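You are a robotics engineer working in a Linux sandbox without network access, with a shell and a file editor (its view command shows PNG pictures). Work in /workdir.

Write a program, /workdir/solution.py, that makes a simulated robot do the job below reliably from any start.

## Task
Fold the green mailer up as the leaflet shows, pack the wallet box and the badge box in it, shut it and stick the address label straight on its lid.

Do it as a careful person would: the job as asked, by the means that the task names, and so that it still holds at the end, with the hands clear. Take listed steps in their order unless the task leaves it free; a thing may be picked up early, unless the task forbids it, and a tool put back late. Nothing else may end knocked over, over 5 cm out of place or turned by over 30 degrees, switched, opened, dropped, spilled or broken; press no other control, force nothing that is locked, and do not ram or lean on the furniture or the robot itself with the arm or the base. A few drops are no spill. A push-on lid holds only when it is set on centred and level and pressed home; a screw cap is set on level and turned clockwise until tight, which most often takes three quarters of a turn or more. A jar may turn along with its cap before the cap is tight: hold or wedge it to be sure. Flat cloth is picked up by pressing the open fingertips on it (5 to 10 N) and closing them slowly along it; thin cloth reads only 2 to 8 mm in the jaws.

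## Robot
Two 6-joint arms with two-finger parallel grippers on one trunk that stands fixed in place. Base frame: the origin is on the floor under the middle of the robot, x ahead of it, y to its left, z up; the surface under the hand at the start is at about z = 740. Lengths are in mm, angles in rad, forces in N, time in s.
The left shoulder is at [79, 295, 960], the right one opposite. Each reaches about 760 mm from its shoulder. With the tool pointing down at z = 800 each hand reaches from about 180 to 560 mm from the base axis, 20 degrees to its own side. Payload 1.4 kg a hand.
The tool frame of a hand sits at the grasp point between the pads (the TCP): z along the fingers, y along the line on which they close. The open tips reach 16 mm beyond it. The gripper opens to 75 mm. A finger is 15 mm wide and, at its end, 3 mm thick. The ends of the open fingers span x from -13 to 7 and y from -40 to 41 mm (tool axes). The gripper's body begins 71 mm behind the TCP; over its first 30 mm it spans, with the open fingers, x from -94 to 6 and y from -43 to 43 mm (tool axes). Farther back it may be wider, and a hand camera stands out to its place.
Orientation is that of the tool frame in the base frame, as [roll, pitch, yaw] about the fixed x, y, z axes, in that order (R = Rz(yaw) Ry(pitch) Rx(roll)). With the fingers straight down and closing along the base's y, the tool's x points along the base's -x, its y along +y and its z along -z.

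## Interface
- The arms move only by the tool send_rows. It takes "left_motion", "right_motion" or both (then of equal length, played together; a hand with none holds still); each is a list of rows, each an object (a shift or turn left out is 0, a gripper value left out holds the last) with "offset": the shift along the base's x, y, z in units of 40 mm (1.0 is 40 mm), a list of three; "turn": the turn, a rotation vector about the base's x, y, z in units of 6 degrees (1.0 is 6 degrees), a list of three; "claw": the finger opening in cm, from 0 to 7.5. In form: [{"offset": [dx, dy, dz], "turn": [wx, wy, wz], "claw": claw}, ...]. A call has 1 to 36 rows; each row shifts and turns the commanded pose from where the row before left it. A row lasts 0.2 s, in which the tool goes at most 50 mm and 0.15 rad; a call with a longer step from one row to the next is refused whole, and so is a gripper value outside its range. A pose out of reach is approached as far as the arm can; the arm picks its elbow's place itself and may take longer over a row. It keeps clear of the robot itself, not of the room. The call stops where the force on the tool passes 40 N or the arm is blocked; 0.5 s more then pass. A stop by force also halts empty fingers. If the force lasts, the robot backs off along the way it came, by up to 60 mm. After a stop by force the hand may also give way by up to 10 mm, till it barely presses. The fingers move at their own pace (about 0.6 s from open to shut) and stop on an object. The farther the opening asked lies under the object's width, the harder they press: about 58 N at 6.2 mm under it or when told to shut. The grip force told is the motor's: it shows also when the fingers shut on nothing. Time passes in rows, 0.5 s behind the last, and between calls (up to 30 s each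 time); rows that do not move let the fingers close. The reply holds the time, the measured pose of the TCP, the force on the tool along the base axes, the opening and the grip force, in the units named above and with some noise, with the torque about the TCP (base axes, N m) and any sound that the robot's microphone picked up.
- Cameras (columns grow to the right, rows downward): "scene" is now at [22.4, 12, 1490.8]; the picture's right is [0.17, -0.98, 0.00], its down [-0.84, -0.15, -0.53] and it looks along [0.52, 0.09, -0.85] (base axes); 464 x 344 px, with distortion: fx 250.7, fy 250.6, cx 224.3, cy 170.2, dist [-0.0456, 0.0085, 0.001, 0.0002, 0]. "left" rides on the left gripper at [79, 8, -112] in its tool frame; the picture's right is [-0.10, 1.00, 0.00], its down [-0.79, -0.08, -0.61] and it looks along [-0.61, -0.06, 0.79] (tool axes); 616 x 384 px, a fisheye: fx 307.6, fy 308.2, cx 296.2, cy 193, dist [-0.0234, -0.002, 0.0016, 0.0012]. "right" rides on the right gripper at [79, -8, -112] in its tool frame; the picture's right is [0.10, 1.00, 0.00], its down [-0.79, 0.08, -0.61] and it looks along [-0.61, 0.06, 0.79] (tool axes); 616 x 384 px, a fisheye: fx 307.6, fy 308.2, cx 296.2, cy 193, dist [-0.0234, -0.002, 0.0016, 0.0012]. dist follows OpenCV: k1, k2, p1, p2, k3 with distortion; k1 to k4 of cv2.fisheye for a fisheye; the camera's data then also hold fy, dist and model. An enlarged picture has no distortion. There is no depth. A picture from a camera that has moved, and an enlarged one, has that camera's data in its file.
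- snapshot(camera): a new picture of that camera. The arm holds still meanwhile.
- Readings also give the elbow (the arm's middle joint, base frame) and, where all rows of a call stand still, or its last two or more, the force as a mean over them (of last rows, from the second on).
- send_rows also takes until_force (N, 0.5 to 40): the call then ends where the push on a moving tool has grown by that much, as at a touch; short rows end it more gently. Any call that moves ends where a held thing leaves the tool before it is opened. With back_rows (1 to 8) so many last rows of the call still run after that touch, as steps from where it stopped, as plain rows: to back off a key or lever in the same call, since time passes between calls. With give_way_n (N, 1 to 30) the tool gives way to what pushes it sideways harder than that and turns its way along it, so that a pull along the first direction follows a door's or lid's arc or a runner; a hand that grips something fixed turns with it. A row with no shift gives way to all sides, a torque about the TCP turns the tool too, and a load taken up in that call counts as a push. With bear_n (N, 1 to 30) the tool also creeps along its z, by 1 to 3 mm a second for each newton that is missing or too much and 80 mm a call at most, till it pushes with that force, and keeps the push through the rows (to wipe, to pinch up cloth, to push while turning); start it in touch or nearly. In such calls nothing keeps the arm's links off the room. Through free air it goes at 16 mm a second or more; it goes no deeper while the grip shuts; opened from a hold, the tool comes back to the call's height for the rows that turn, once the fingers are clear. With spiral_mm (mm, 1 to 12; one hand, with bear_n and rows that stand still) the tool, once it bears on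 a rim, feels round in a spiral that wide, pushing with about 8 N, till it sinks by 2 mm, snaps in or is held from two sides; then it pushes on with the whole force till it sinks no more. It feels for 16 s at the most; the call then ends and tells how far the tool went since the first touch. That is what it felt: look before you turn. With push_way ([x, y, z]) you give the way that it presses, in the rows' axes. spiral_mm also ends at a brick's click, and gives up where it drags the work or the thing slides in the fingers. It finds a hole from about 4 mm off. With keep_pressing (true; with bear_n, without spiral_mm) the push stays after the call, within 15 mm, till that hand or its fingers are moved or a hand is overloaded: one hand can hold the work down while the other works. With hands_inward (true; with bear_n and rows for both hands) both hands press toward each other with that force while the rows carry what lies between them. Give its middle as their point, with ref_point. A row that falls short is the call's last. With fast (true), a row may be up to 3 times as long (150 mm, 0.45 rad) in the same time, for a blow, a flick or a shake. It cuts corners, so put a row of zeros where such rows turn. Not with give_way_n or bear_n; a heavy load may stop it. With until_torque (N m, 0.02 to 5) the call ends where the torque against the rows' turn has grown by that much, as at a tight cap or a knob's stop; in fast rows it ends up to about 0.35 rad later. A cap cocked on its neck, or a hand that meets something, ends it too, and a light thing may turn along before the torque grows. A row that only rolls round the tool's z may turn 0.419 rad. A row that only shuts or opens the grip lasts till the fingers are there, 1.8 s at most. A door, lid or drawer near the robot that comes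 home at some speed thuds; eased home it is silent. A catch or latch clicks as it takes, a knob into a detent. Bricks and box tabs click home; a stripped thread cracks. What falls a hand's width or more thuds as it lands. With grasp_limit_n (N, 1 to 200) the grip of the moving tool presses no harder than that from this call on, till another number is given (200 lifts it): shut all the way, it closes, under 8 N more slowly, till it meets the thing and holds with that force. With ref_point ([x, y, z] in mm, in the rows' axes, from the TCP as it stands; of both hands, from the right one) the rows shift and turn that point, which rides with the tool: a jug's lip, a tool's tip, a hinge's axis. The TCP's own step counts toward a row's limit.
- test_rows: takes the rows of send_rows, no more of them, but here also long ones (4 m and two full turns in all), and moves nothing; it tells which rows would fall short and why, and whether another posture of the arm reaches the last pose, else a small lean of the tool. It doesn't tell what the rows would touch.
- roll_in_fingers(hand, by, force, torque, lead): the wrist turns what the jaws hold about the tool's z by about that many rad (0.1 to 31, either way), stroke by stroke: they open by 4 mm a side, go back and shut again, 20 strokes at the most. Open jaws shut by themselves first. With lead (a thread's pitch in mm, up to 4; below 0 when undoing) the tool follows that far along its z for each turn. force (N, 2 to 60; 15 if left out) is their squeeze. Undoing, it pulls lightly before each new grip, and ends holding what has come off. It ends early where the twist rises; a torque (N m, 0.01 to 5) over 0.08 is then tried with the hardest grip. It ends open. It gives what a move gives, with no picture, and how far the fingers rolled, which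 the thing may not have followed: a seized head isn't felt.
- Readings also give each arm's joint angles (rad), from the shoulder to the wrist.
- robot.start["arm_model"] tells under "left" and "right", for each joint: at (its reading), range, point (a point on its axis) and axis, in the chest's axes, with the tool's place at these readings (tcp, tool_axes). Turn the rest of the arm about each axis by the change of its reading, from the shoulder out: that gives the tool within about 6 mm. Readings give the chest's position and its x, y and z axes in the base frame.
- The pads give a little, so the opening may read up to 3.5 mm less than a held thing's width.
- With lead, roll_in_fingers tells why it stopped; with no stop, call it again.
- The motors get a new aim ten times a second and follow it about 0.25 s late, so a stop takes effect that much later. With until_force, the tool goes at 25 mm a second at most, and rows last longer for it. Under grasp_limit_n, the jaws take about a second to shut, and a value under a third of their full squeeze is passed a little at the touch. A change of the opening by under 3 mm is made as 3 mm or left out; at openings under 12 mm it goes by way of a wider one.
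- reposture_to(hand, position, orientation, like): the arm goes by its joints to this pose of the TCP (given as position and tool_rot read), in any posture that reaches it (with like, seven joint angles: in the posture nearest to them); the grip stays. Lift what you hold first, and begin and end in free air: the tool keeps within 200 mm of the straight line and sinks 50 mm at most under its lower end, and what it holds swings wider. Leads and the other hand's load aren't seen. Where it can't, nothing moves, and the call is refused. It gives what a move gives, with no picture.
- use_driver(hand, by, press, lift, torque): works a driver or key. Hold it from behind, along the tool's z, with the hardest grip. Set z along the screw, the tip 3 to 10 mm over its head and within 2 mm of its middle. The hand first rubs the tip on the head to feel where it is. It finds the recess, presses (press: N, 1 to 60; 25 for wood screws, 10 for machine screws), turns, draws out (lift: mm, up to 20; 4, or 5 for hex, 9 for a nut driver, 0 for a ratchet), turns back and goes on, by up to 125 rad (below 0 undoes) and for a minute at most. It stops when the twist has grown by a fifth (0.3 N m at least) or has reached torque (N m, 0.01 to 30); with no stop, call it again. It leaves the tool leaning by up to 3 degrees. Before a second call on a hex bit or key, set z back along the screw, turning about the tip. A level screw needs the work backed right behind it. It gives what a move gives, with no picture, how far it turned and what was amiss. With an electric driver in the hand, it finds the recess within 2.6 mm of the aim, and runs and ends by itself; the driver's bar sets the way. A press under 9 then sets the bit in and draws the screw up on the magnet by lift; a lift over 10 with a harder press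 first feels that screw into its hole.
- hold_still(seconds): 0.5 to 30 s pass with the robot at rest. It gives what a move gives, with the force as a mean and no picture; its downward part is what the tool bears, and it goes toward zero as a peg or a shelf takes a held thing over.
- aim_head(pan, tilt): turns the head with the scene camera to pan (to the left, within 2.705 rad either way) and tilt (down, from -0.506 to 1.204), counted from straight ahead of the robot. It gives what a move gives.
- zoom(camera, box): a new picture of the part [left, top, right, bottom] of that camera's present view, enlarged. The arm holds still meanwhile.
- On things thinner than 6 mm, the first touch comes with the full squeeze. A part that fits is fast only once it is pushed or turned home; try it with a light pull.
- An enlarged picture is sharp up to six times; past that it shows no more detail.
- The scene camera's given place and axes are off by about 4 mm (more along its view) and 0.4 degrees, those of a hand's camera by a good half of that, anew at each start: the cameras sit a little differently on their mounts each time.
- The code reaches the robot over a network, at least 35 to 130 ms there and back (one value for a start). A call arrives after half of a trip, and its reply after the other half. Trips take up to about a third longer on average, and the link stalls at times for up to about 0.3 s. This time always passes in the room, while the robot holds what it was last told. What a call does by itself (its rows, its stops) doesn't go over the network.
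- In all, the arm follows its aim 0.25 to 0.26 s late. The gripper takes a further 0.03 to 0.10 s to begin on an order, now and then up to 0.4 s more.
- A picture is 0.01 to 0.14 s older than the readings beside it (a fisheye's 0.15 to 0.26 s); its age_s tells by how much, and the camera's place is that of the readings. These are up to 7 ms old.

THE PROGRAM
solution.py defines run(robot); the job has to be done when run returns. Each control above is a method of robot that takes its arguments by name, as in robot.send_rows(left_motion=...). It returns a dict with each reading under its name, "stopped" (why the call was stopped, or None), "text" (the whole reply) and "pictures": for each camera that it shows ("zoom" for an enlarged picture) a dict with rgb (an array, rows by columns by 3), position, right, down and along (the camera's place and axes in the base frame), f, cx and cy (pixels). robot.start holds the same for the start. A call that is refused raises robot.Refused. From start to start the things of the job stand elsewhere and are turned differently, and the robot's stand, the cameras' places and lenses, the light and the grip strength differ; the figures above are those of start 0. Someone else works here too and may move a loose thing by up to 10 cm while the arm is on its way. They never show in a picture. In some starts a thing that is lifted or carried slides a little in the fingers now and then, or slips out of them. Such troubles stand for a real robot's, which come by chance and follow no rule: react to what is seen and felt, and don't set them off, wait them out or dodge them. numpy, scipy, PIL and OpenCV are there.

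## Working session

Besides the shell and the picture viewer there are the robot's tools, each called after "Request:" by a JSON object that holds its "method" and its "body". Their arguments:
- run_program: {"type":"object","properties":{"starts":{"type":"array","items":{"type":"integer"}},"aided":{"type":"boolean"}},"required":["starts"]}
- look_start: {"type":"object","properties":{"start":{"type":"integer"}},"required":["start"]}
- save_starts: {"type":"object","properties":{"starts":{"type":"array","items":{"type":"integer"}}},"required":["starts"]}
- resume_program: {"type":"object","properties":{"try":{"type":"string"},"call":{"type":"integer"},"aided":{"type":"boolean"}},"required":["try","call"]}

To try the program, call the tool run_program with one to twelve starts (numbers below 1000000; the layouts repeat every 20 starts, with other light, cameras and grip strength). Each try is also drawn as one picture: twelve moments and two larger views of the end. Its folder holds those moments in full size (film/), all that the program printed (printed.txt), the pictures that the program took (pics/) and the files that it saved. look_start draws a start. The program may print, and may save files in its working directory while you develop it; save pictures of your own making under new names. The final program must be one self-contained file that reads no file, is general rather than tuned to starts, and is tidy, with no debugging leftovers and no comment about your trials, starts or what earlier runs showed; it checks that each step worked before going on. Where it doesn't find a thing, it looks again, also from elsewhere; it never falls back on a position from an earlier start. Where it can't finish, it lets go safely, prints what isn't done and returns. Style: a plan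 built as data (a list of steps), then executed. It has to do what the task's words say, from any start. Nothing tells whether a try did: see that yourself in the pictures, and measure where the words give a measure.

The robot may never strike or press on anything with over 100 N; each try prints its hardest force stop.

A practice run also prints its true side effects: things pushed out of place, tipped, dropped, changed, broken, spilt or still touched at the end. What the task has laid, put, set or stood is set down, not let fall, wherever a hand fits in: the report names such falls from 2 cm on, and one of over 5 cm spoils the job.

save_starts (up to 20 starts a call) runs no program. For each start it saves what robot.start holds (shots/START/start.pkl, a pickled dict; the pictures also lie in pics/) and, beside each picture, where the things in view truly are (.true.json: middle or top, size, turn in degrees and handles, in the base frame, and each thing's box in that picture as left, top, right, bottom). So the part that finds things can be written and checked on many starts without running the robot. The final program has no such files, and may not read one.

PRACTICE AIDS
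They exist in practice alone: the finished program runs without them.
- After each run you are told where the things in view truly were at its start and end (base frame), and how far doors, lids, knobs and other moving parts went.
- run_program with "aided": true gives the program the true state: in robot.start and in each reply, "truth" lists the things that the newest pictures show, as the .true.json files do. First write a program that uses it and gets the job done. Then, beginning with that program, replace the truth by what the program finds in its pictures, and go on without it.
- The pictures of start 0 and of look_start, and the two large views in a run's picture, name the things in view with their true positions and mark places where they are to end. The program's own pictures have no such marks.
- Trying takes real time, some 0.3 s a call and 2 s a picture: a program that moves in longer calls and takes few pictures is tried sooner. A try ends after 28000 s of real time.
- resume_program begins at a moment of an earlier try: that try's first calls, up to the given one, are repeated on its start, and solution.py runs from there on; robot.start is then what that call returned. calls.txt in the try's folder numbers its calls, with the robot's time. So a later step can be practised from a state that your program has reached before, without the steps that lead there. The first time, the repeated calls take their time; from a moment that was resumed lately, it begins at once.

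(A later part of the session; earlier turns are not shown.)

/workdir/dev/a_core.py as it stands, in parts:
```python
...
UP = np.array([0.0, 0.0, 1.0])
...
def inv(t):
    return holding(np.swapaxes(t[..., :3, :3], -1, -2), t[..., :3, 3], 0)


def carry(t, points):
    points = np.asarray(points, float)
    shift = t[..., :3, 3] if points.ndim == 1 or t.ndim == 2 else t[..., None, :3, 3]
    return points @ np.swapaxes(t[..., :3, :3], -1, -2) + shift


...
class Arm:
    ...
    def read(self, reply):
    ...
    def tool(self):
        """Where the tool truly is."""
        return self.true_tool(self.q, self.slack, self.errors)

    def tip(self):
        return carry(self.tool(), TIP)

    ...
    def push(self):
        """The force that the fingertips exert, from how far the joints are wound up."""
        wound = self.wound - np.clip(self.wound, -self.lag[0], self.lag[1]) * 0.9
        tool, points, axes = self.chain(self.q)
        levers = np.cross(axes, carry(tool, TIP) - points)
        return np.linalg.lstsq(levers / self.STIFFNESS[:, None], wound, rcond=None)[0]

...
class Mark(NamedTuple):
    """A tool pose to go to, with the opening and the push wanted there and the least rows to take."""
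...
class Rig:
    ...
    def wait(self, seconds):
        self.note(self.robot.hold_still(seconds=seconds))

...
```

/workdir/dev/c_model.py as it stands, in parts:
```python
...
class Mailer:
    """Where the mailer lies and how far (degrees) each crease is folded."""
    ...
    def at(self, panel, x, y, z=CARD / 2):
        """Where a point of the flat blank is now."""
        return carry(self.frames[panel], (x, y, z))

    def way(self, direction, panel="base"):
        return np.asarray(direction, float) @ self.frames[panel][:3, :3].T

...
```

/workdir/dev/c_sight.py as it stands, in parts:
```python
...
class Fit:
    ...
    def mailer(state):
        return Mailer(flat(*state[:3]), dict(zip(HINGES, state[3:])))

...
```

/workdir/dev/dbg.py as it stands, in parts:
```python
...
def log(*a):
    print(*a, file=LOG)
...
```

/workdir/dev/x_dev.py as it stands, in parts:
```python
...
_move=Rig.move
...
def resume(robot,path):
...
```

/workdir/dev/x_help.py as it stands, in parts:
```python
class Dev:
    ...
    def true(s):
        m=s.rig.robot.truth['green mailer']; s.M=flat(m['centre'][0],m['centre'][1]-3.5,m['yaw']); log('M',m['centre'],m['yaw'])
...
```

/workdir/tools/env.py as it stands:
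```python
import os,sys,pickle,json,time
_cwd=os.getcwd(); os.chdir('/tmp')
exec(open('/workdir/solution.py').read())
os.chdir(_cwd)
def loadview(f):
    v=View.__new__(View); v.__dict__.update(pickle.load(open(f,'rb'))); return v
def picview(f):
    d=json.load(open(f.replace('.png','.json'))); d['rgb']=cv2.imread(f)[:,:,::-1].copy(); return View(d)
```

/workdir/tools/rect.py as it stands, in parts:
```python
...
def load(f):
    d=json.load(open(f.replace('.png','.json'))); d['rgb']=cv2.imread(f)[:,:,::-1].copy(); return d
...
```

```bash
cd /workdir && cat dev/x_dev.py dev/dbg.py dev/e25.py dev/e26.py dev/e22.py dev/e24.py; cat tools/b.sh tools/l.sh; tools/l.sh | head -60
```

```text
FINE=[False]
_move=Rig.move
def _logged(rig,paths,step=30.0,slips=0,**o):
    o['slips']=slips
    fr=sys._getframe(1); tag=fr.f_code.co_name
    n=len(next(iter(paths.values())))
    groups=[{s:p[i:i+1] for s,p in paths.items()} for i in range(n)] if FINE[0] and tag not in('travel','press','let_go') else [paths]
    for g in groups:
        try: _move(rig,g,step,**o)
        finally:
            for s in g:
                if tag not in('travel','let_go','press') or np.linalg.norm(rig.arms[s].miss())>9: brief(rig,s,tag)
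Rig.move=_logged
_last=['']
def brief(rig,side,tag):
    a=rig.arms[side]; F=inv(HANDS[0].mailer.place) if HANDS else np.eye(4); R=F[:3,:3]; I=lambda v:','.join(str(int(round(x))) for x in v)
    now=set(re.sub(r'\.\d','',rig.robot.angles()).replace(', ',',').replace('] ',']').split()); d=' '.join(sorted(now-set(_last[0]))); _last[0]=now
    log(rig.robot.calls,tag[:5],side[0],I(carry(F,a.tip())),'m'+I(R@a.miss()),'f'+I(R@a.push()),f'w{a.width:.0f}',d)
import re
HANDS=[]
_need=need
def need(score,what):
    log('  need',what,round(float(score),2),'cpu',round(time.process_time(),1)); _need(score,what)
TN={n:n for n in PANELS}|{'flap':'tuck flap','left wing':'left lid wing','right wing':'right lid wing'}
short=lambda n:''.join(w[0] for w in n.split()).upper()
def seen(h,pic=None,unsure=()):
    R=h.rig.robot; c0=R.calls; t0=time.process_time()
    if not hasattr(h.rig,'scene'): h.rig.scene=h.rig.look('scene')
    z=h.look(unsure); t=R.truth
    tr={n:t[TN[n]]['now'] for n in PANELS if 'now' in t.get(TN[n],{}) and t[TN[n]]['call']>c0}
    m=t.get('green mailer',{})
    log('SEEN',' '.join(f"{short(n)}={a:.0f}"+(f"({tr[n]:.0f})" if n in tr and abs(tr[n]-a)>3 else '' if n in tr else '?') for n,a in h.mailer.angles.items() if abs(a)>4 or abs(tr.get(n,0))>4),h.mailer.place[:2,3].round(),round(yaw_of(h.mailer.place)),m.get('centre'),m.get('yaw'),f'{time.process_time()-t0:.0f}s')
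    if pic: z.mailer=(h.mailer.place,h.mailer.angles); keep(z,pic)
def until(h,name,panel,least,f,*a,tries=3,also=(),**k):
    for i in range(tries):
        if h.mailer.angles[panel]>=least: return
        step(h,name+str(i),f,*a,unsure=(panel,)+also,**k)
    if h.mailer.angles[panel]<least: raise SystemExit
def store(h,name): save(name,rig=h.rig,hands=h)
def resume(robot,path):
    d=restore(robot,path); rig=d['rig']
    for s,a in rig.arms.items():
        if not hasattr(a,'wanted'):
            j=a.chain(np.zeros(6))[1]; a.shoulder=np.r_[j[0,:2],j[1,2]]; a.wanted=np.zeros(3); a.claw=a.width
    for s,a in rig.arms.items(): a.adrift=getattr(a,'adrift',False); a.posture=list(robot.start[s+'_joint angles'])
    h=d.get('hands') or Hands(rig,Mailer(d['blank'])); HANDS[:]=[h]
    h.things={n:Solid(s.name,s.frame,s.outline,s.low,s.high) for n,s in h.things.items()}; h.mailer=Mailer(h.mailer.place,h.mailer.angles)
    return h
def true_things(h):
    t=h.rig.robot.truth
    for n in ('wallet box','badge box','label feeder'):
        if n in t: x=t[n]; h.things[n]=block(n,flat(*x['centre'][:2],x['yaw']),x['size'])
def step(h,name,f,*a,fine=False,unsure=(),**k):
    FINE[0]=fine; log('==',name)
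    try: f(h,*a,**k)
    except Trouble as e: log('TROUBLE',e)
    FINE[0]=False
    h.clear(); seen(h,name,unsure); store(h,name)
def shot(h,name,side=None,pts=None):
    m=h.mailer; pts=carry(m.place,[(-110,-70,0),(-110,70,90),(110,70,0),(110,-70,90)] if pts is None else pts)
    keep(h.rig.zoom('scene',h.rig.scene,pts),name+'_s'); log('  shot',name,h.rig.robot.angles())
    if side: keep(h.rig.look(side),name+'_h')


# ---------------------------------------------------------------- development only
import sys, pickle, time, traceback
np.set_printoptions(precision=1, suppress=True, linewidth=200)
LOG = open('log.txt', 'w', buffering=1)
def log(*a):
    print(*a, file=LOG)
class Spy:
    def __init__(s, robot, calls=0):
        s._r = robot; s.start = robot.start; s.Refused = robot.Refused; s.calls = calls; s.truth = {}; s.last = {}
        s.eat(robot.start)
    def eat(s, r):
        for t in r.get('truth') or []: s.truth[t['name'].replace('green mailer ', '')] = dict(t, call=s.calls)
        s.last = r
    def __getattr__(s, name):
        f = getattr(s._r, name)
        def g(**kw):
            r = f(**kw); s.calls += 1; s.eat(r)
            extra = [l for l in r['text'].split('\n') if any(w in l for w in ('sound', 'heard', 'click', 'reach', 'stopped', 'thud', 'left the'))]
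            if extra: log('   !', s.calls, extra)
            return r
        return g
    def angles(s):
        short = lambda n: ''.join(w[0] for w in n.split()).upper() if n != 'left outer wall' or True else n
        out = ' '.join(f"{short(n)}={t['now']:.1f}" for n, t in sorted(s.truth.items()) if 'now' in t and t['call'] == s.calls and abs(t['now']) > 0.3)
        m = s.truth.get('green mailer')
        return out + (f" M={m['centre']} {m['yaw']} t{m['tilt']}" if m else '')
def state(rig, side, tag='', frame=None):
    a = rig.arms[side]; F = np.eye(4) if frame is None else inv(frame); R = F[:3, :3]
    log(f'[{rig.robot.calls}]', tag, side[0], 'tip', carry(F, a.tip()), 'miss', R @ a.miss(), 'push', R @ a.push(), f'w{a.width:.0f}', rig.robot.angles())
import types
_m = types.ModuleType('sol'); sys.modules['sol'] = _m
def _register():
    for k, v in list(globals().items()):
        if isinstance(v, type) and v.__module__ in (__name__, 'sol', 'builtins') and k not in ('Spy',) and not k.startswith('_'):
            try: v.__module__ = 'sol'; setattr(_m, k, v)
            except TypeError: pass
def save(name, **things):
    _register()
    rig = things['rig']; robot = rig.robot; rig.robot = None
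    pickle.dump(dict(things, calls=robot.calls), open(name + '.pkl', 'wb')); rig.robot = robot
    log('saved', name, 'at call', robot.calls)
def restore(robot, path):
    _register()
    d = pickle.load(open('/workdir/runs/' + path + '.pkl', 'rb'))
    d['rig'].robot = Spy(robot, d['calls'])
    return d
def keep(view, name):
    cv2.imwrite(name + '.png', view.rgb[:, :, ::-1])
    pickle.dump({k: v for k, v in view.__dict__.items()}, open(name + '.view', 'wb'))
def bw(h):
    t=h.rig.robot.truth; m=t['green mailer']; F=inv(flat(*m['centre'][:2],m['yaw'],740))
    c=carry(F,t['right lid wing']['centre']); return f"BW~{np.degrees(np.arctan2(c[2]-1.5,c[1]-51.5))+.8:.1f}"
def wm(way,path): return [Mark(way.tool(x,z,-t,w),w,-f*UP-i*way.out,3,True) for x,z,t,w,f,i in path]
def run(robot):
    h=resume(robot,'059_start14/pause'); rig=h.rig; way=h.way; way.__class__=Straddle; FINE[0]=True
    rig.move({'left':wm(way,[(-14,70,38,20,3,2),(-12.5,64,35,17,8,3),(-12.5,59,32,16.5,10,4)])},step=5,slips=3,grasp_limit_n=25)
    rig.wait(4)
    rig.move({'left':wm(way,[(-22,52,22,25,3,2),(-33,38,10,35,2,1),(-26,26,3,28,1,1),(-16,22,0,18,0,1),(-8.5,22,0,10,0,0),(-8.5,22,0,0,0,0),(-8.5,18,0,0,10,0)])},step=5,slips=3,grasp_limit_n=25)
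    shot(h,'top','right'); log(bw(h),rig.robot.angles())
    L=h.arms['left']
    rig.move({'left':[Mark(L.tool(),rows=2),Mark(L.tool(),24,rows=3),Mark(L.tool(),50,rows=3)]},step=5)
exec_hook=None
def bw(h):
    t=h.rig.robot.truth; m=t['green mailer']; F=inv(flat(*m['centre'][:2],m['yaw'],740))
    c=carry(F,t['right lid wing']['centre']); return f"BW~{np.degrees(np.arctan2(c[2]-1.5,c[1]-51.5))+.8:.1f}"
def run(robot):
    h=resume(robot,'059_start14/pause'); rig=h.rig; rig.robot.calls=252; FINE[0]=True
    log(robot.start['text'][:1500])
    for a in h.arms.values(): a.command=None; a.read(robot.start); a.restart()
    L=h.arms['left']
    rig.move({'left':[Mark(L.tool(),40,rows=3),Mark(L.tool(),55,rows=3),raised(L.tool(),25),raised(L.tool(),60)]},step=8,slips=3)
    h.let_go('right'); FINE[0]=False; h.clear(); seen(h,'end',('left outer wall','left wall top','left inner wall')); store(h,'end')
def run(robot):
  try:
    h=resume(robot,'049_start14/front20')
    for s in SIDES:
        for e in ('front','back'): until(h,s[0]+e[0],f'{s} {e} ear',60,fold_ear,s,e,tries=1,also=(e+' wall',),fine=s=='left')
    until(h,'li','left inner wall',13,lift_edge,'left inner wall',(25,-25),32,tries=2)
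    step(h,'ls',close_side,'left',fine=True,unsure=('left outer wall','left wall top','left inner wall','front wall','back wall'))
  except SystemExit: log('gave up')
def run(robot):
    rig=Rig(robot); rng=np.random.default_rng(1); out=[]
    rots=ROTATIONS[ROTATIONS[:,2,2]<-0.45]
    def row(a,b,claw=None):
        d=gap(a,b); r={'offset':(d[:3]/40).tolist(),'turn':(np.degrees(d[3:])/6).tolist()}
        if claw is not None: r['claw']=claw/10
        return r
    L,R=rig.arms['left'],rig.arms['right']
    n=0
    while n<500:
        c=np.array([rng.uniform(340,450),rng.uniform(-40,40),820])
        off=np.array([rng.uniform(-80,80),0,rng.uniform(-50,50)])
        rl,rr=rots[rng.integers(len(rots))],rots[rng.integers(len(rots))]
        l0,l1=[holding(rl,TIP,c+off/2+(0,y,0)) for y in (190,-10)]
        r0,r1=[holding(rr,TIP,c-off/2-(0,y,0)) for y in (190,-10)]
        if min(L.solve(np.array([l0,l1]))[1].min(),R.solve(np.array([r0,r1]))[1].min())<0.15: continue
        if max(np.linalg.norm(gap(L.reading,l0)[3:]),np.linalg.norm(gap(R.reading,r0)[3:]))>2.3: continue
        wl,wr=rng.choice([0,75]),rng.choice([0,75]); n+=1
        ls=[L.reading]+[nudged(l0,gap(l0,l1)*t) for t in np.linspace(0,1,34)]
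        rs=[R.reading]+[nudged(r0,gap(r0,r1)*t) for t in np.linspace(0,1,34)]
        try: rep=robot.test_rows(left_motion=[row(a,b,wl) for a,b in zip(ls,ls[1:])],right_motion=[row(a,b,wr) for a,b in zip(rs,rs[1:])])
        except robot.Refused as e: log('ref',e); continue
        out.append((ls,rs,wl,wr,rep['text']))
        if n<3: log(rep['text'][:1500], list(rep))
    pickle.dump(out,open('coll.pkl','wb'))
#!/bin/bash
/workdir/tools/build.sh a_core.py b_blank.py c_model.py c_sight.py d_hands.py e_fold.py dbg.py cal_dev.py x_dev.py "$@"
#!/bin/bash
# compact view of the newest run's log
d=$(ls -d /workdir/runs/* | tail -${N:-1} | head -1); echo $d
sed -e 's/  */ /g' -e 's/\[ /[/g' -e 's/\.0\b//g' $d/log.txt | grep -v "${V:-zzzz}" | cut -c1-${W:-200}; tail -${T:-4} $d/printed.txt | cut -c1-200
/workdir/runs/061_start14
239 run l -74,-13,66 m-3,3,0 f0,-1,0 w21 LBE=90 LFE=90 LIW=29 LLW=0 LOW=90 LWT=37 M=[414,5,741]-92 RBE=87 RFE=76 RWT=-0 t0
240 run l -76,-13,63 m-1,3,-1 f3,1,-8 w18 LIW=32 LWT=45 RBE=88 RFE=77
241 run l -76,-13,55 m-1,3,2 f3,0,-10 w16 LIW=35 LWT=80
243 run l -72,-13,49 m-1,3,1 f1,1,-4 w23 LIW=33 LWT=91
244 run l -66,-12,37 m-1,2,0 f0,0,-2 w34 FW=84 LBE=89 LIW=39 LWT=92
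245 run l -69,-11,31 m-2,1,-3 f0,1,-2 w26 LFE=89 LIW=57 LWT=93
246 run l -73,-11,29 m-3,1,-4 f0,1,-2 w20 LIW=69 LWT=92 ROW=1
247 run l -73,-10,29 m-6,0,-5 f0,1,-1 w18 LIW=77 LOW=89 LWT=86
248 run l -73,-11,29 m-1,1,-5 f0,1,-3 w18 LIW=79 LOW=90 LWT=84
249 run l -73,-10,29 m-1,0,-9 f0,4,-16 w18 
 shot top FW=84.1 LBE=89.8 LFE=89.8 LIW=79.8 LOW=90.3 LWT=84.5 RBE=88.6 RFE=77.4 ROW=1.4 RWT=-0.5 M=[414, 5, 741] -92 t0
BW~91.4 FW=84.1 LBE=89.8 LFE=89.8 LIW=79.8 LOW=90.3 LWT=84.5 RBE=88.6 RFE=77.4 ROW=1.4 RWT=-0.5 M=[414, 5, 741] -92 t0
252 run l -72,-11,29 m-1,1,0 f0,0,0 w17 LFE=90 LIW=82 LWT=82 M=[414,5,742]-92
253 run l -69,-10,31 m-4,0,-2 f0,0,0 w24 LFE=89 LIW=73 LOW=88 LWT=81 ROW=0
254 run l -69,-10,32 m-4,0,-2 f0,0,0 w50 LFE=88 LIW=62 LOW=86 LWT=77 M=[414,5,741]-92
```

```bash
cd /workdir && ls runs/061_start14 runs/061_start14/* | head -50; cat dev/c_sight.py; cat tools/dry.py
```

```text
runs/061_start14/calls.txt
runs/061_start14/film.png
runs/061_start14/log.txt
runs/061_start14/printed.txt
runs/061_start14/solution.py
runs/061_start14/top_h.png
runs/061_start14/top_h.view
runs/061_start14/top_s.png
runs/061_start14/top_s.view

runs/061_start14:
calls.txt
film
film.png
log.txt
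pics
printed.txt
solution.py
top_h.png
top_h.view
top_s.png
top_s.view

runs/061_start14/film:
00_702s.png
01_702s.png
02_702s.png
03_741s.png
04_741s.png
05_741s.png
06_741s.png
07_741s.png
08_741s.png
09_769s.png
10_769s.png
11_769s.png

runs/061_start14/pics:
308_zoom.json
308_zoom.png
309_right.json
309_right.png


# ---------------------------------------------------------------- seeing how the mailer is folded

HINGES = list(PANELS)[1:]


def panel_faces(name):
    """The faces of a panel, anticlockwise from outside, and whether each is green: cut edges are brown."""
    outline = PANELS[name][1]
    creases = [(at[:2], out[:2]) for other, (parent, _, at, out) in PANELS.items() if parent and name in (other, parent)]
    faces = [([(*p, CARD) for p in outline], 1), ([(*p, 0) for p in outline[::-1]], 1)]
    for a, b in zip(outline, np.roll(outline, -1, 0)):
        creased = any(abs((a - at) @ out) + abs((b - at) @ out) < 3 for at, out in creases)
        faces.append(([(*a, 0), (*b, 0), (*b, CARD), (*a, CARD)], int(creased)))
    return [(list(PANELS).index(name), corners + corners[-1:] * (8 - len(corners)), green) for corners, green in faces]


OWNERS, CORNERS, GREEN = map(np.array, zip(*[face for name in PANELS for face in panel_faces(name)]))


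def green_share(view):
    """For each pixel, how surely it shows the green card."""
    image = view.colours(0.5)
    lead = (image[..., 1] - image[..., ::2].max(-1)) / (image.sum(-1) + 15)
    full = np.median(lead[lead > 0.04]) if (lead > 0.04).any() else 0.12
    return np.clip((lead / full - 0.1) / 0.6, 0, 1).astype(np.float32)


def draw(view, mailer):
    """Where an enlarged picture would show the mailer's green."""
    frames = inv(view.pose) @ np.array([mailer.frames[name] for name in PANELS])
    corners = carry(frames[OWNERS], CORNERS)
    normals = np.cross(corners[:, 1] - corners[:, 0], corners[:, 2] - corners[:, 1])
    offsets = (normals * corners[:, 0]).sum(1)
    at = corners[..., :2] / corners[..., 2:] * view.focal + view.centre
    size = view.rgb.shape[1::-1]
    low, high = np.clip(at.min(1), 0, size).astype(int), np.clip(at.max(1) + 2, 0, size).astype(int)
    u, v = [((np.arange(n) - c) / f).astype(np.float32) for n, c, f in zip(size, view.centre, view.focal)]
    nearness, green = np.zeros((2, *size[::-1]), np.float32)
    for i in np.flatnonzero((offsets < 0) & (high > low).all(1)):
        (left, top), (right, bottom) = low[i], high[i]
        inside = np.zeros((bottom - top, right - left), np.uint8)
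        cv2.fillConvexPoly(inside, np.round((at[i] - low[i]) * 16).astype(np.int32), 1, shift=4)
        a, b, c = (normals[i] / offsets[i]).tolist()
        near = np.minimum(a * u[left:right] + (b * v[top:bottom, None] + c), 1 / corners[i, :, 2].min(), dtype=np.float32)
        shown = (inside > 0) & (near > nearness[top:bottom, left:right])
        np.copyto(nearness[top:bottom, left:right], near, where=shown)
        np.copyto(green[top:bottom, left:right], GREEN[i], where=shown)
    return green


class Fit:
    """Matches the mailer's model to an enlarged picture. A state is x, y, yaw and the angle of each crease."""

    STEPS = np.r_[0.6, 0.6, 0.25, [0.5 if name in ("back wall", "lid") else 1.0 for name in HINGES]]

    def __init__(self, view, expected, unsure):
        self.view, self.seen = view, green_share(view)
        self.expected = self.state(expected)
        self.spread = np.r_[200, 200, 60, [50 if name in unsure else 4 for name in HINGES]]

    @staticmethod
    def state(mailer):
        return np.r_[mailer.place[:2, 3], yaw_of(mailer.place), [mailer.angles[name] for name in HINGES]]

    @staticmethod
    def mailer(state):
        return Mailer(flat(*state[:3]), dict(zip(HINGES, state[3:])))

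    def misfit(self, state, blur):
        wrong = cv2.GaussianBlur(draw(self.view, self.mailer(state)) - self.seen, (0, 0), blur)
        every = max(1, int(blur))
        return wrong[::every, ::every].ravel() * every * 0.45

    def cost(self, state):
        wrong = self.misfit(state, 1.0)
        return wrong @ wrong + 8 * np.log1p(((state - self.expected) / self.spread) ** 2 / 8).sum()

    def refine(self, state, free, blurs):
        state = state.copy()
        for blur in blurs:
            probes = np.diag(self.STEPS * blur)[free]
            jac = np.array([(self.misfit(state + d, blur) - self.misfit(state - d, blur)) / (2 * d.sum()) for d in probes])
            for _ in range(3):
                off = ((state - self.expected) / self.spread)[free]
                pull = 1 / (1 + off**2 / 8) / self.spread[free] ** 2
                change = np.linalg.solve(jac @ jac.T + np.diag(pull + 0.1 / probes.sum(1) ** 2),
                                         -jac @ self.misfit(state, blur) - pull * off * self.spread[free])
                state[free] += change
                state[3:] = state[3:].clip(-5, 145)
        return state

    def sweep(self, state, index):
        """The best state that differs from this one in a single crease."""
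        angles = np.r_[state[index], np.arange(0, 125, 3.0)]
        return min((np.r_[state[:index], angle, state[index + 1:]] for angle in angles), key=self.cost)

    def best(self, guesses):
        place, every = np.arange(3), np.arange(len(self.expected))
        unsure = [i for i in every[3:] if self.spread[i] > 10]
        state = min((self.refine(self.state(guess), place, (12, 6, 3)) for guess in guesses), key=self.cost)
        for swept in (unsure, unsure, every[3:]):
            for index in swept:
                state = self.sweep(state, index)
            state = min(state, self.refine(state, every, (3, 1.5)), key=self.cost)
        drawn = draw(self.view, self.mailer(state))
        wrong = cv2.GaussianBlur(drawn - self.seen, (0, 0), 1.5) * cv2.dilate(drawn, np.ones((13, 13)))
        return self.mailer(state), (wrong**2).sum() / (drawn.sum() + 1)
# dry run of the planners, no robot: python3 tools/dry.py 'code'
exec(open('/workdir/tools/env.py').read())
st=pickle.load(open(f'/workdir/shots/14/start.pkl','rb'))
class R:
    start=st; calls=0
    def angles(s): return ''
rig=Rig(R())
def fake(paths,step=30,**o):
    for s,p in paths.items():
        a=rig.arms[s]
        for m in p:
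            m=m if isinstance(m,Mark) else Mark(m); a.aim=m.tool; a.wanted=np.array(m.force,float)
            if m.claw is not None: a.width=a.claw=max(m.claw,0)
rig.move=fake; rig.wait=lambda s:None
Arm.tool=lambda a:a.aim
Arm.learn_friction=lambda a:None
NEEDS=[]
def crease(*a): pass
def need_(): pass
Rig.settle=lambda *a,**k:None
def need(score,what): NEEDS.append((what,round(float(score),2)))
def H(x,y,yaw=-90,**ang):
    h=Hands(rig,Mailer(flat(x,y,yaw),{k.replace('_',' '):v for k,v in ang.items()}))
    for s,a in rig.arms.items(): a.aim=h.home(s); a.width=0; a.wanted=np.zeros(3)
    return h
def why(side,tool,width,solids,touched=(),other=None):
    a=rig.arms[side]; q,room=a.solve(tool); p=balls(a,tool,width); out=[(room/0.2,'J%d'%(np.minimum(q-a.limits[:,0],a.limits[:,1]-q).argmin()+1))]
    for so in [TOP,*ROBOT,*solids]:
        c=WANTED>1.5; c[:FINGERS]&=so.name not in touched; c[-2:]&=so.name!='robot'
        g=np.where(c,(so.distance(p)-RADII)/(20 if so.name=='robot' else WANTED+1e-9),9); out.append((g.min(),f'{so.name}#{g.argmin()-FINGERS}'))
    if other is not None: out.append((((cdist(other[:,:3],p[COARSE])-other[:,3:]-SHY[COARSE]).min()-8)/16,'other'))
    z=tool[:3,2]
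    return f'lean{np.degrees(np.arccos(-z[2])):.0f} az{np.degrees(np.arctan2(-z[0],z[1])):.0f} '+' '.join(f'{n}:{v:.2f}' for v,n in sorted(out)[:2])
VERB=[False]
_lay=Hands.lay_out
def lay(h,side,stages,other=None):
    t,s=_lay(h,side,stages,other)
    if VERB[0]:
        for i,(tool,g) in enumerate(zip(t,stages)): print('  ',i,why(side,tool,0,h.solids(g.mailer),g.touched,other),'fit',g.fit and g.fit(tool[None,:3,:3]).round(2))
    return t,s
Hands.lay_out=lay
_fh=Hands.find_hold
def fh(h,side,spots,shapes,other,width=0):
    T_,s=_fh(h,side,spots,shapes,other,width); t=T_.tool
    if VERB[0]: print('   hold',round(s,2),carry(inv(h.mailer.place)@t,TIP).round(),why(side,t,width,sum([h.solids(x) for x in shapes],[]),('base',),other))
    return T_,s
Hands.find_hold=fh
def T(f,h,*a,**k):
    NEEDS.clear(); t=time.time(); f(h,*a,**k)
    for s,b in rig.arms.items(): b.aim=h.home(s); b.width=0; b.wanted=np.zeros(3)
    return min(n[1] for n in NEEDS)
exec(sys.argv[1])
```

View /workdir/runs/061_start14/top_s.png

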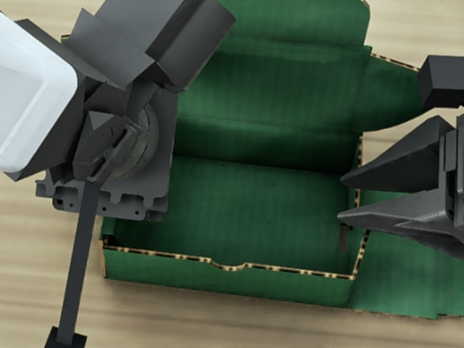

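```bash
cd /workdir && for r in 052 053 054 055 056 057 058; do echo == $r; grep -h "LWT" runs/${r}_start14/log.txt | sed -e 's/  */ /g' | tail -7 | cut -c1-150; done; python3 - <<'E'
import json,glob
t=json.load(open(sorted(glob.glob('shots/14/**/*scene*.true.json',recursive=True))[0]))
t=t if isinstance(t,list) else t.get('things',t)
for x in t:
    if 'left' in x['name'] or x['name']=='green mailer' or 'label' in x['name'] or 'lid' in x['name'] or 'flap' in x['name']: print(x)
E
```

```text
== 052
== 053
 shot g2 LBE=89.4 LFE=89.4 LIW=108.1 LLW=2.8 LOW=89.4 LWT=47.2 RBE=84.9 RFE=78.4 ROW=0.5 RWT=-0.5 M=[422.0, 6.0, 742.0] -91.0 t0
254 run l -79,14,43 m3,-2,-8 f0,5,-9 w8 LBE=90 LFE=90 LIW=122 LOW=90 LWT=57 M=[422,6,741]-92 RBE=85
255 run l -80,11,41 m4,1,-5 f0,5,-19 w8 LBE=89 LIW=121 LWT=58
 shot sq LBE=89.9 LFE=90.0 LIW=121.0 LLW=2.8 LOW=90.5 LWT=58.4 RBE=85.5 RFE=78.8 ROW=0.6 RWT=-0.5 M=[422.0, 6.0, 741.0] -92.0 t0
257 run l -83,0,33 m3,11,8 f0,0,1 w24 FW=84 LFE=89 LIW=112 LOW=88 LWT=46 M=[424,17,747]-92 RBE=74 RFE=68 ROW=4 t4
258 run l -79,5,94 m-1,6,7 f0,-2,3 w24 LBE=88 LFE=88 LIW=90 LLW=1 LOW=81 LWT=36 M=[427,22,762]-93 RFE=67 ROW=14 t14
 shot end LFE=80.7 LIW=70.4 LLW=1.9 LOW=51.0 LWT=30.1 RFE=67.5 RIW=1.1 ROW=0.5 RWT=1.2 M=[426.0, 1.0, 741.0] -94.0 t0
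== 054
 shot g FW=92.8 LBE=90.0 LFE=89.9 LIW=31.8 LLW=2.8 LOW=90.4 LWT=18.7 RBE=79.3 RFE=75.2 M=[417.0, -9.0, 741.0] -92.0 t0
249 close l -60,-5,61 m-6,-5,-7 f0,0,-1 w50 LIW=38 LWT=44
250 close l -55,-5,56 m-13,-5,-14 f0,2,-6 w41 FW=91 LFE=90 LIW=41 LWT=60 RFE=76
251 close l -56,1,45 m-18,-11,-14 f-1,0,-3 w24 LFE=89 LIW=76 LWT=65 RFE=77
255 close l -66,-1,39 m-14,-9,-12 f0,0,-2 w24 LIW=107 LOW=89 LWT=60 RFE=78
256 close l -76,-14,85 m-4,4,3 f0,-1,1 w24 LIW=95 LOW=88 LWT=53 M=[416,-8,743]-91 RBE=80 RFE=80 ROW=1 t1
SEEN FW=83? BW=78? LFE=79? LBE=77? LOW=51 LWT=33(36) LIW=71(66) LW=5 RFE=76 RBE=77 [417. -12.] -91 [416.0, -8.0, 741.0] -91.0 4s
== 055
254 close l -76,-28,10 m-3,18,15 f-2,-1,-8 w12 LIW=108 LWT=69 M=[413,5,741]-92
255 close l -78,-28,9 m-1,18,15 f-2,-1,-14 w11 LIW=109 LWT=68
 shot sq FW=87.4 LBE=89.5 LFE=89.5 LIW=109.1 LOW=89.9 LWT=68.7 RBE=87.9 RFE=77.6 RWT=-0.5 M=[413.0, 5.0, 741.0] -92.0 t0
FW=87.4 LBE=89.5 LFE=89.5 LIW=109.1 LOW=89.9 LWT=68.7 RBE=87.9 RFE=77.6 RWT=-0.5 M=[413.0, 5.0, 741.0] -92.0 t0
259 close l -74,-26,11 m-4,-2,-2 f0,0,0 w24 LIW=105 LOW=89 LWT=64 M=[413,5,741]-91 RFE=78
260 close l -81,-12,86 m1,2,2 f0,0,1 w24 LBE=87 LFE=84 LIW=62 LLW=-2 LOW=52 LWT=38 M=[413,5,742]-92 RBE=89 ROW=0
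SEEN FW=83? BW=77? LFE=80 LBE=77? LOW=52 LWT=42(39) LIW=61 RFE=76 RBE=80? [413. 2.] -92 [413.0, 5.0, 741.0] -92.0 4s
== 056
271 run l -73,-34,33 m-5,6,5 f0,-1,3 w20 FW=84 LIW=109 LOW=89 LWT=57 M=[408,9,750]-89 RBE=69 RFE=64 ROW=5 t6
273 run l -79,-32,33 m0,4,4 f0,-1,2 w12 LIW=117 LOW=90 LWT=60 M=[409,11,750]-89 RBE=66 RFE=62
274 run l -82,-32,18 m4,4,6 f1,0,-5 w9 FW=84 LIW=115 LWT=64 M=[409,11,741]-89 RBE=58 RFE=55 ROW=0 t0
BW~91.1 FW=84.9 LBE=89.8 LFE=89.9 LIW=115.5 LOW=90.4 LWT=64.3 RBE=58.3 RFE=55.4 ROW=0.9 M=[409.0, 11.0, 741.0] -89.0 t0
277 run l -80,-35,31 m1,7,7 f0,-1,3 w20 FW=85 LIW=110 LOW=89 LWT=57 M=[409,15,752]-89 RBE=55 RFE=56 ROW=7 t7
279 run l -77,-35,33 m-1,7,4 f0,0,2 w9 FW=82 LIW=118 LOW=90 LWT=61 M=[404,6,758]-91 t7
BW~88.5 FW=82.9 LBE=89.8 LFE=89.9 LIW=117.8 LOW=90.4 LWT=61.9 RBE=63.8 RFE=61.8 RLW=-2.6 ROW=0.9 RWT=0.7 M=[399.0, 8.0, 742.0] -92.0 t0
== 057
234 close l -72,-7,59 m6,-3,-1 f1,0,-3 w57 BW=68 FW=76 LBE=98 LFE=101 LIW=39 LOW=92 LWT=38 M=[415,6,741]-92 RBE=79 RFE=76 RWT=-0 t0
238 bear_ r 77,-5,45 m-9,5,7 f-6,3,-23 w26 LBE=89 LFE=89 LIW=38 LLW=-3 LOW=90 LWT=45 M=[414,4,741]-92 RBE=86
241 HOOK l -80,-11,62 m-2,1,1 f-1,0,-5 w16 LIW=33 LWT=46
242 HOOK l -80,-14,59 m-2,4,1 f0,0,-11 w16 LIW=31 LWT=49 RBE=88
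243 HOOK l -84,-17,50 m2,7,10 f-2,-2,-15 w16 LFE=88 LLW=-2 LOW=85 LWT=86
244 HOOK l -79,-10,60 m0,0,0 f0,0,0 w15 BW=80 FW=85 L=-1 LBE=80 LFE=83 LIW=21 LOW=54 LWT=45 M=[418,-35,741]-91 RBE=79
== 058
239 run l -71,-17,60 m-4,7,4 f1,0,-2 w29 LBE=89 LFE=89 LIW=39 LLW=-3 LOW=90 LWT=45 M=[414,4,741]-92 RBE=87 RFE=76 RWT=-0 t0
240 run l -74,-16,57 m-1,6,2 f2,1,-8 w21 LBE=90 LFE=90 LIW=44 LWT=54 RBE=88
241 run l -75,-16,56 m-2,6,1 f1,-1,-4 w18 LIW=49 LLW=-2 LWT=65
242 run l -74,-17,52 m0,0,0 f0,0,0 w16 LBE=89 LFE=89 LIW=81 LOW=87 LWT=67 M=[416,0,742]-92 RBE=79
{'name': 'green mailer', 'centre': [406.0, 57.0, 741.0], 'size': [166.0, 103.0, 3.0], 'yaw': -88.0, 'tilt': 0, 'foot_top_z': [740.0, 743.0], 'box': [193, 136, 234, 158]}
{'name': 'address label', 'centre': [511.0, -311.0, 815.0], 'size': [60.0, 85.0, 0.0], 'yaw': -75.0, 'tilt': 0, 'foot_top_z': [814.0, 816.0], 'box': [294, 109, 316, 126]}
{'name': 'green mailer left front ear', 'centre': [323.0, 157.0, 741.0], 'handles': [[326.0, 174.0, 741.0]], 'moves': 'turns', 'axis': [1.0, 0.04, 0.0], 'pivot': [322.0, 134.0, 741.0], 'now': -0.0, 'shut_open': [90.0, 0.0], 'box': [182, 159, 193, 171]}
{'name': 'green mailer left outer wall', 'centre': [402.0, 170.0, 741.0], 'moves': 'turns', 'axis': [1.0, 0.04, 0.0], 'pivot': [403.0, 141.0, 741.0], 'now': -0.0, 'shut_open': [90.0, 0.0], 'box': [178, 136, 193, 159]}
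{'name': 'green mailer left wall top', 'centre': [401.0, 203.0, 741.0], 'moves': 'turns', 'axis': [1.0, 0.04, 0.0], 'pivot': [401.0, 200.0, 741.0], 'now': -0.0, 'shut_open': [90.0, 0.0], 'box': [176, 137, 180, 158]}
{'name': 'green mailer right lid wing', 'centre': [570.0, -30.0, 741.0], 'handles': [[581.0, -50.0, 741.0]], 'moves': 'turns', 'axis': [-1.0, -0.04, 0.0], 'pivot': [568.0, -9.0, 741.0], 'now': 0.0, 'shut_open': [90.0, 0.0], 'box': [229, 106, 240, 112]}
```

```bash
cd /workdir && cat >> dev/x_dev.py <<'E'
def variant():
    import fcntl
    with open('/workdir/dev/variant.txt','r+') as f:
        fcntl.flock(f,fcntl.LOCK_EX); w=f.read().split(); f.seek(0); f.truncate(); f.write(' '.join(w[1:] or w))
    log('VARIANT',w[0]); return w[0]
E
cat > dev/e27.py <<'E'
def tab(h,tag=''):
    t=h.rig.robot.truth; o,p,i=[t['left '+n]['now'] for n in ('outer wall','wall top','inner wall')]
    m=Mailer(np.eye(4),{'left outer wall':o,'left wall top':p,'left inner wall':i}); e=m.at('left inner wall',-208.8,0)
    a=h.arms['left']; F=inv(h.mailer.place); r=h.rig.robot.last; M=t['green mailer']
    log(h.rig.robot.calls,tag,f"o{o:.1f} t{p:.1f} i{i:.1f} tab {e[0]:.1f} {e[2]:.1f} w{a.width:.1f} g{r['left_finger_force']:.0f} tip",carry(F,a.tip()).round(),'f',(F[:3,:3]@a.push()).round(),M['centre'][2],'FW',t['front wall']['now'])
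def go(h,path,limit,rows=3):
    for x,z,t,w,f,i in path:
        _move(h.rig,{'left':[Mark(h.way.tool(x,z,-t,max(w,10)),w,-f*UP-i*h.way.out,rows,w>0)]},step=5,slips=3,grasp_limit_n=limit); tab(h,f'{x},{z},{t},{w},{f}|{limit}')
def run(robot):
    h=resume(robot,'059_start14/pause'); rig=h.rig; h.way.__class__=Straddle; v=variant()
    if v in 'ab':
        go(h,[(-14,70,38,20,3,2),(-12.5,64,35,17,8,3),(-12.5,59,32,16.5,10,4)],25); rig.wait(4)
        go(h,[(-22,52,22,25,3,2),(-33,38,10,35,2,1)],25)
    else:
        go(h,[(-41,58,22,50,3,0),(-36,42,10,40,3,0)],25)
    if v=='a':
        go(h,[(-33,22,0,35,4,0),(-31,12,0,33,4,0),(-22,15,0,24,0,0),(-14,19,0,16,-1,0),(-8.5,22,0,0,-1,0),(-8.5,22,0,0,-1,0)],45)
    elif v=='b':
        go(h,[(-33,22,0,35,4,0),(-31,12,0,33,4,0),(-22,12,0,24,0,0),(-8.5,13,0,0,0,0),(-8.5,13,0,0,0,0)],58)
    else:
        go(h,[(-29,26,3,31,3,0),(-24,18,0,26,2,0),(-16,19,0,18,0,0),(-8.5,21,0,0,0,0),(-8.5,21,0,0,0,0)],25)
    rig.wait(6); tab(h,'wait')
    go(h,[(-8.5,20,0,0,0,0),(-8.5,16,0,0,4,0),(-8.5,12,0,0,6,0)],5)
    go(h,[(-8.5,12,0,0,6,0)],3); go(h,[(-8.5,10,0,0,6,0)],2); go(h,[(-8.5,10,0,0,6,0)],1)
    go(h,[(-12,10,0,16,4,0),(-16,10,0,24,2,0)],25)
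E
echo a b c > dev/variant.txt; tools/b.sh e27.py
```

```text
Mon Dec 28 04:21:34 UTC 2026
```

Request:
{"method": "resume_program", "body": {"try": "059_start14", "call": 238, "aided": true}}

```text
start 14: the program crashed; ended at 743 s after 1 calls; force stops 0; side effects: order box right back ear is still touched; order box left side is still touched; order box left inner is still touched; order box right front ear is still touched; picture: runs/062_start14/film.png
truly, at the start (base frame, mm): green mailer middle [406.0, 57.0, 741.0], turned -88.0 degrees; wallet box middle [450.0, 349.0, 749.0], turned -94.0 degrees; green mailer inside top [410.0, 58.0, 743.0], turned -88.0 degrees; badge box middle [563.0, 351.0, 748.0], turned -160.0 degrees; address label middle [511.0, -311.0, 815.0], turned -75.0 degrees; green mailer right front ear middle [331.0, -48.0, 741.0], turned to -0.0 degrees (shut 90.0, open 0.0); green mailer front wall middle [326.0, 54.0, 741.0], turned to 0.0 degrees (shut 90.0, open 0.0); green mailer right outer wall middle [410.0, -56.0, 741.0], turned to -0.0 degrees (shut 90.0, open 0.0); green mailer right wall top middle [412.0, -88.0, 741.0], turned to -0.0 degrees (shut 90.0, open 0.0); green mailer right inner wall middle [413.0, -120.0, 741.0], turned to -0.0 degrees (shut 90.0, open 0.0); green mailer right back ear middle [490.0, -42.0, 741.0], turned to 0.0 degrees (shut 90.0, open 0.0); green mailer left front ear middle [323.0, 157.0, 741.0], turned to -0.0 degrees (shut 90.0, open 0.0); green mailer back wall middle [487.0, 60.0, 741.0], turned to -0.0 degrees (shut 90.0, open 0.0); green mailer left outer wall middle [402.0, 170.0, 741.0], turned to -0.0 degrees (shut 90.0, open 0.0); green mailer left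 wall top middle [401.0, 203.0, 741.0], turned to -0.0 degrees (shut 90.0, open 0.0); green mailer right lid wing middle [570.0, -30.0, 741.0], turned to 0.0 degrees (shut 90.0, open 0.0)
truly, at the end (base frame, mm): green mailer middle [414.0, 5.0, 741.0], turned -92.0 degrees; wallet box middle [450.0, 349.0, 749.0], turned -94.0 degrees; green mailer inside top [418.0, 4.0, 743.0], turned -92.0 degrees; badge box middle [563.0, 351.0, 748.0], turned -160.0 degrees; address label middle [511.0, -311.0, 815.0], turned -75.0 degrees; green mailer left wall top middle [417.0, 85.0, 803.0], turned to 37.0 degrees (shut 90.0, open 0.0); green mailer left inner wall middle [416.0, 57.0, 817.0], turned to 29.4 degrees (shut 90.0, open 0.0); green mailer right back ear middle [440.0, -77.0, 769.0], turned to 87.9 degrees (shut 90.0, open 0.0); green mailer right front ear middle [379.0, -79.0, 772.0], turned to 76.9 degrees (shut 90.0, open 0.0); green mailer left front ear middle [385.0, 85.0, 772.0], turned to 90.0 degrees (shut 90.0, open 0.0); green mailer left outer wall middle [417.0, 88.0, 771.0], turned to 90.4 degrees (shut 90.0, open 0.0); green mailer right lid wing middle [461.0, -90.0, 851.0], turned to 0.0 degrees (shut 90.0, open 0.0); green mailer left back ear middle [445.0, 84.0, 769.0], turned to 90.0 degrees (shut 90.0, open 0.0); green mailer right outer wall middle [411.0, -108.0, 742.0], turned to 0.1 degrees (shut 90.0, open 0.0); green mailer left lid wing middle [467.0, 96.0, 851.0], turned to 0.6 degrees (shut 90.0, open 0.0); green mailer right wall top middle [409.0, -141.0, 742.0], turned to -0.5 degrees (shut 90.0, open 0.0)
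truly, parts that move: green mailer right front ear turns from 90 (shut) to 0 (open) degrees: -0 at the start, -0 to 76.9 on the way, 76.9 at the end; green mailer front wall turns from 90 (shut) to 0 (open) degrees: 0 at the start, 0 to 0 on the way, 0 at the end; green mailer right outer wall turns from 90 (shut) to 0 (open) degrees: -0 at the start, -0 to 0.1 on the way, 0.1 at the end; green mailer right wall top turns from 90 (shut) to 0 (open) degrees: -0 at the start, -0.5 to -0 on the way, -0.5 at the end; green mailer right inner wall turns from 90 (shut) to 0 (open) degrees: -0 at the start, -0 to -0 on the way, -0 at the end; green mailer right back ear turns from 90 (shut) to 0 (open) degrees: 0 at the start, 0 to 87.9 on the way, 87.9 at the end; green mailer left front ear turns from 90 (shut) to 0 (open) degrees: -0 at the start, -0 to 90 on the way, 90 at the end; green mailer back wall turns from 90 (shut) to 0 (open) degrees: -0 at the start, -0 to -0 on the way, -0 at the end
Traceback (most recent call last):
  File "solution.py", line 1513, in run
    go(h,[(-14,70,38,20,3,2),(-12.5,64,35,17,8,3),(-12.5,59,32,16.5,10,4)],25); rig.wait(4)
    ~~^^^^^^^^^^^^^^^^^^^^^^^^^^^^^^^^^^^^^^^^^^^^^^^^^^^^^^^^^^^^^^^^^^^^^^^^
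  File "solution.py", line 1509, in go
    _move(h.rig,{'left':[Mark(h.way.tool(x,z,-t,max(w,10)),w,-f*UP-i*h.way.out,rows,w>0)]},step=5,slips=3,grasp_limit_n=limit); tab(h,f'{x},{z},{t},{w},{f}|{limit}')
                                                                                                                                ~~~^^^^^^^^^^^^^^^^^^^^^^^^^^^^^^^^^^
  File "solution.py", line 1506, in tab
    log(h.rig.robot.calls,tag,f"o{o:.1f} t{p:.1f} i{i:.1f} tab {e[0]:.1f} {e[2]:.1f} w{a.width:.1f} g{r['left_finger_force']:.0f} tip",carry(F,a.tip()).round(),'f',(F[:3,:3]@a.push()).round(),M['centre'][2],'FW',t['front wall']['now'])
                                                                                                                                                                                                                    ~^^^^^^^^^^^^^^
KeyError: 'front wall'
```

```bash
cd /workdir && sed -i "s/t\['front wall'\]\['now'\]/t.get('front wall',{}).get('now')/" dev/e27.py && echo a b c > dev/variant.txt; tools/b.sh e27.py
```

```text
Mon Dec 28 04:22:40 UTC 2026
```

Request:
{"method": "resume_program", "body": {"try": "059_start14", "call": 238, "aided": true}}

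```text
start 14: the program ran to its end; ended at 777 s after 21 calls; force stops 0; side effects: order box is still touched; order box right back ear is still touched; order box right front ear is still touched; picture: runs/063_start14/film.png
truly, at the start (base frame, mm): green mailer middle [406.0, 57.0, 741.0], turned -88.0 degrees; wallet box middle [450.0, 349.0, 749.0], turned -94.0 degrees; green mailer inside top [410.0, 58.0, 743.0], turned -88.0 degrees; badge box middle [563.0, 351.0, 748.0], turned -160.0 degrees; address label middle [511.0, -311.0, 815.0], turned -75.0 degrees; green mailer right front ear middle [331.0, -48.0, 741.0], turned to -0.0 degrees (shut 90.0, open 0.0); green mailer front wall middle [326.0, 54.0, 741.0], turned to 0.0 degrees (shut 90.0, open 0.0); green mailer right outer wall middle [410.0, -56.0, 741.0], turned to -0.0 degrees (shut 90.0, open 0.0); green mailer right wall top middle [412.0, -88.0, 741.0], turned to -0.0 degrees (shut 90.0, open 0.0); green mailer right inner wall middle [413.0, -120.0, 741.0], turned to -0.0 degrees (shut 90.0, open 0.0); green mailer right back ear middle [490.0, -42.0, 741.0], turned to 0.0 degrees (shut 90.0, open 0.0); green mailer left front ear middle [323.0, 157.0, 741.0], turned to -0.0 degrees (shut 90.0, open 0.0); green mailer back wall middle [487.0, 60.0, 741.0], turned to -0.0 degrees (shut 90.0, open 0.0); green mailer left outer wall middle [402.0, 170.0, 741.0], turned to -0.0 degrees (shut 90.0, open 0.0); green mailer left wall top middle [401.0, 203.0, 741.0], turned to -0.0 degrees (shut 90.0, open 0.0); green mailer right lid wing middle [570.0, -30.0, 741.0], turned to 0.0 degrees (shut 90.0, open 0.0)
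truly, at the end (base frame, mm): green mailer middle [415.0, 12.0, 741.0], turned -92.0 degrees; wallet box middle [450.0, 349.0, 749.0], turned -94.0 degrees; green mailer inside top [419.0, 12.0, 743.0], turned -92.0 degrees; badge box middle [563.0, 351.0, 748.0], turned -160.0 degrees; address label middle [511.0, -311.0, 815.0], turned -75.0 degrees; green mailer left front ear middle [386.0, 93.0, 771.0], turned to 89.7 degrees (shut 90.0, open 0.0); green mailer left outer wall middle [418.0, 95.0, 771.0], turned to 90.2 degrees (shut 90.0, open 0.0); green mailer left inner wall middle [418.0, 88.0, 774.0], turned to 104.9 degrees (shut 90.0, open 0.0); green mailer right back ear middle [440.0, -73.0, 769.0], turned to 80.1 degrees (shut 90.0, open 0.0); green mailer right front ear middle [379.0, -75.0, 771.0], turned to 69.5 degrees (shut 90.0, open 0.0); green mailer left wall top middle [418.0, 91.0, 801.0], turned to 74.2 degrees (shut 90.0, open 0.0); green mailer left back ear middle [446.0, 91.0, 769.0], turned to 89.7 degrees (shut 90.0, open 0.0); green mailer right outer wall middle [411.0, -101.0, 742.0], turned to 0.9 degrees (shut 90.0, open 0.0); green mailer right lid wing middle [461.0, -84.0, 851.0], turned to 0.0 degrees (shut 90.0, open 0.0); green mailer right wall top middle [409.0, -134.0, 742.0], turned to -0.5 degrees (shut 90.0, open 0.0); green mailer front wall middle [361.0, 14.0, 771.0], turned to 84.8 degrees (shut 90.0, open 0.0)
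truly, parts that move: green mailer right front ear turns from 90 (shut) to 0 (open) degrees: -0 at the start, -0 to 79.5 on the way, 69.5 at the end; green mailer front wall turns from 90 (shut) to 0 (open) degrees: 0 at the start, 0 to 84.8 on the way, 84.8 at the end; green mailer right outer wall turns from 90 (shut) to 0 (open) degrees: -0 at the start, -0 to 5.2 on the way, 0.9 at the end; green mailer right wall top turns from 90 (shut) to 0 (open) degrees: -0 at the start, -0.5 to -0 on the way, -0.5 at the end; green mailer right inner wall turns from 90 (shut) to 0 (open) degrees: -0 at the start, -0 to -0 on the way, -0 at the end; green mailer right back ear turns from 90 (shut) to 0 (open) degrees: 0 at the start, 0 to 92.6 on the way, 80.1 at the end; green mailer left front ear turns from 90 (shut) to 0 (open) degrees: -0 at the start, -0 to 90.6 on the way, 89.7 at the end; green mailer back wall turns from 90 (shut) to 0 (open) degrees: -0 at the start, -0 to -0 on the way, -0 at the end
```

```bash
cd /workdir && tools/l.sh
```

```text
/workdir/runs/063_start14
VARIANT a
239 -14,70,38,20,3|25 o90.4 t36.9 i30.1 tab -23.5 89.1 w26.4 g2 tip [-72. -13. 66.] f [-0. -1. 0.] 741 FW None
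240 -12.5,64,35,17,8|25 o90.4 t46.8 i33.4 tab -18.8 75.1 w18.5 g5 tip [-76. -12. 62.] f [2. -0. -8.] 741 FW None
241 -12.5,59,32,16.5,10|25 o90.4 t89.9 i34.6 tab -26.9 26.5 w16.5 g5 tip [-77. -13. 53.] f [2. -1. -8.] 741 FW None
243 -22,52,22,25,3|25 o90.4 t91.6 i32.6 tab -26.7 26.6 w24.1 g2 tip [-71. -12. 49.] f [1. 1. -3.] 741 FW None
244 -33,38,10,35,2|25 o90.4 t92.3 i39.2 tab -31.5 20.5 w33.7 g1 tip [-66. -12. 38.] f [0. 1. -3.] 741 FW 84.1
245 -33,22,0,35,4|45 o90 t93.3 i58.5 tab -48.1 7.7 w33.7 g1 tip [-65. -15. 19.] f [-1. -1. -1.] 741 FW 84.2
246 -31,12,0,33,4|45 o89.8 t93 i65.6 tab -54.5 4.9 w33.7 g1 tip [-67. -18. 6.] f [-0. 0. -1.] 741 FW 84.2
247 -22,15,0,24,0|45 o88.9 t83.6 i83.1 tab -62.6 3.8 w22.4 g2 tip [-73. -15. 12.] f [-0. -1. 2.] 745 FW 83.8
248 -14,19,0,16,-1|45 o89.3 t73.6 i99.1 tab -69 3.6 w16.2 g4 tip [-76. -14. 18.] f [-0. -1. 3.] 748 FW 83.5
249 -8.5,22,0,0,-1|45 o89.9 t70.8 i109.3 tab -76.8 3.2 w9.2 g38 tip [-83. -16. 18.] f [0. -1. 3.] 748 FW 83.6
250 -8.5,22,0,0,-1|45 o89.9 t71 i109.1 tab -76.8 3.2 w9.2 g40 tip [-84. -17. 18.] f [0. -1. 3.] 748 FW 83.6
251 wait o89.9 t71.1 i109.1 tab -76.9 3.2 w9.2 g40 tip [-85. -17. 18.] f [0. -1. 3.] 748 FW 83.7
252 -8.5,20,0,0,0|5 o89.9 t71.5 i108.6 tab -76.8 3.2 w8.9 g39 tip [-84. -17. 18.] f [1. 1. -1.] 747 FW 83.7
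253 -8.5,16,0,0,4|5 o89.9 t72.9 i107.3 tab -76.8 3 w8.6 g37 tip [-84. -16. 12.] f [1. 0. -2.] 744 FW 84.2
254 -8.5,12,0,0,6|5 o90.3 t73.8 i106.5 tab -76.9 2.9 w8.6 g36 tip [-84. -18. 6.] f [0. 0. -4.] 741 FW 84.7
255 -8.5,12,0,0,6|3 o90.3 t73.8 i106.5 tab -76.9 2.9 w8.6 g37 tip [-84. -18. 6.] f [0. 0. -4.] 741 FW 84.7
256 -8.5,10,0,0,6|2 o90.3 t73.8 i106.5 tab -76.9 2.9 w8.6 g37 tip [-85. -17. 6.] f [0. 1. -5.] 741 FW 84.7
257 -8.5,10,0,0,6|1 o90.3 t73.8 i106.5 tab -76.9 2.9 w8.6 g37 tip [-85. -17. 6.] f [0. 1. -5.] 741 FW 84.8
258 -12,10,0,16,4|25 o90.3 t74 i105.1 tab -75.6 2.8 w16.2 g0 tip [-85. -19. 5.] f [1. 0. -2.] 741 FW 84.8
259 -16,10,0,24,2|25 o90.2 t74.1 i104.9 tab -75.5 2.8 w24.1 g0 tip [-89. -19. 5.] f [1. 0. -1.] 741 FW 84.8
```

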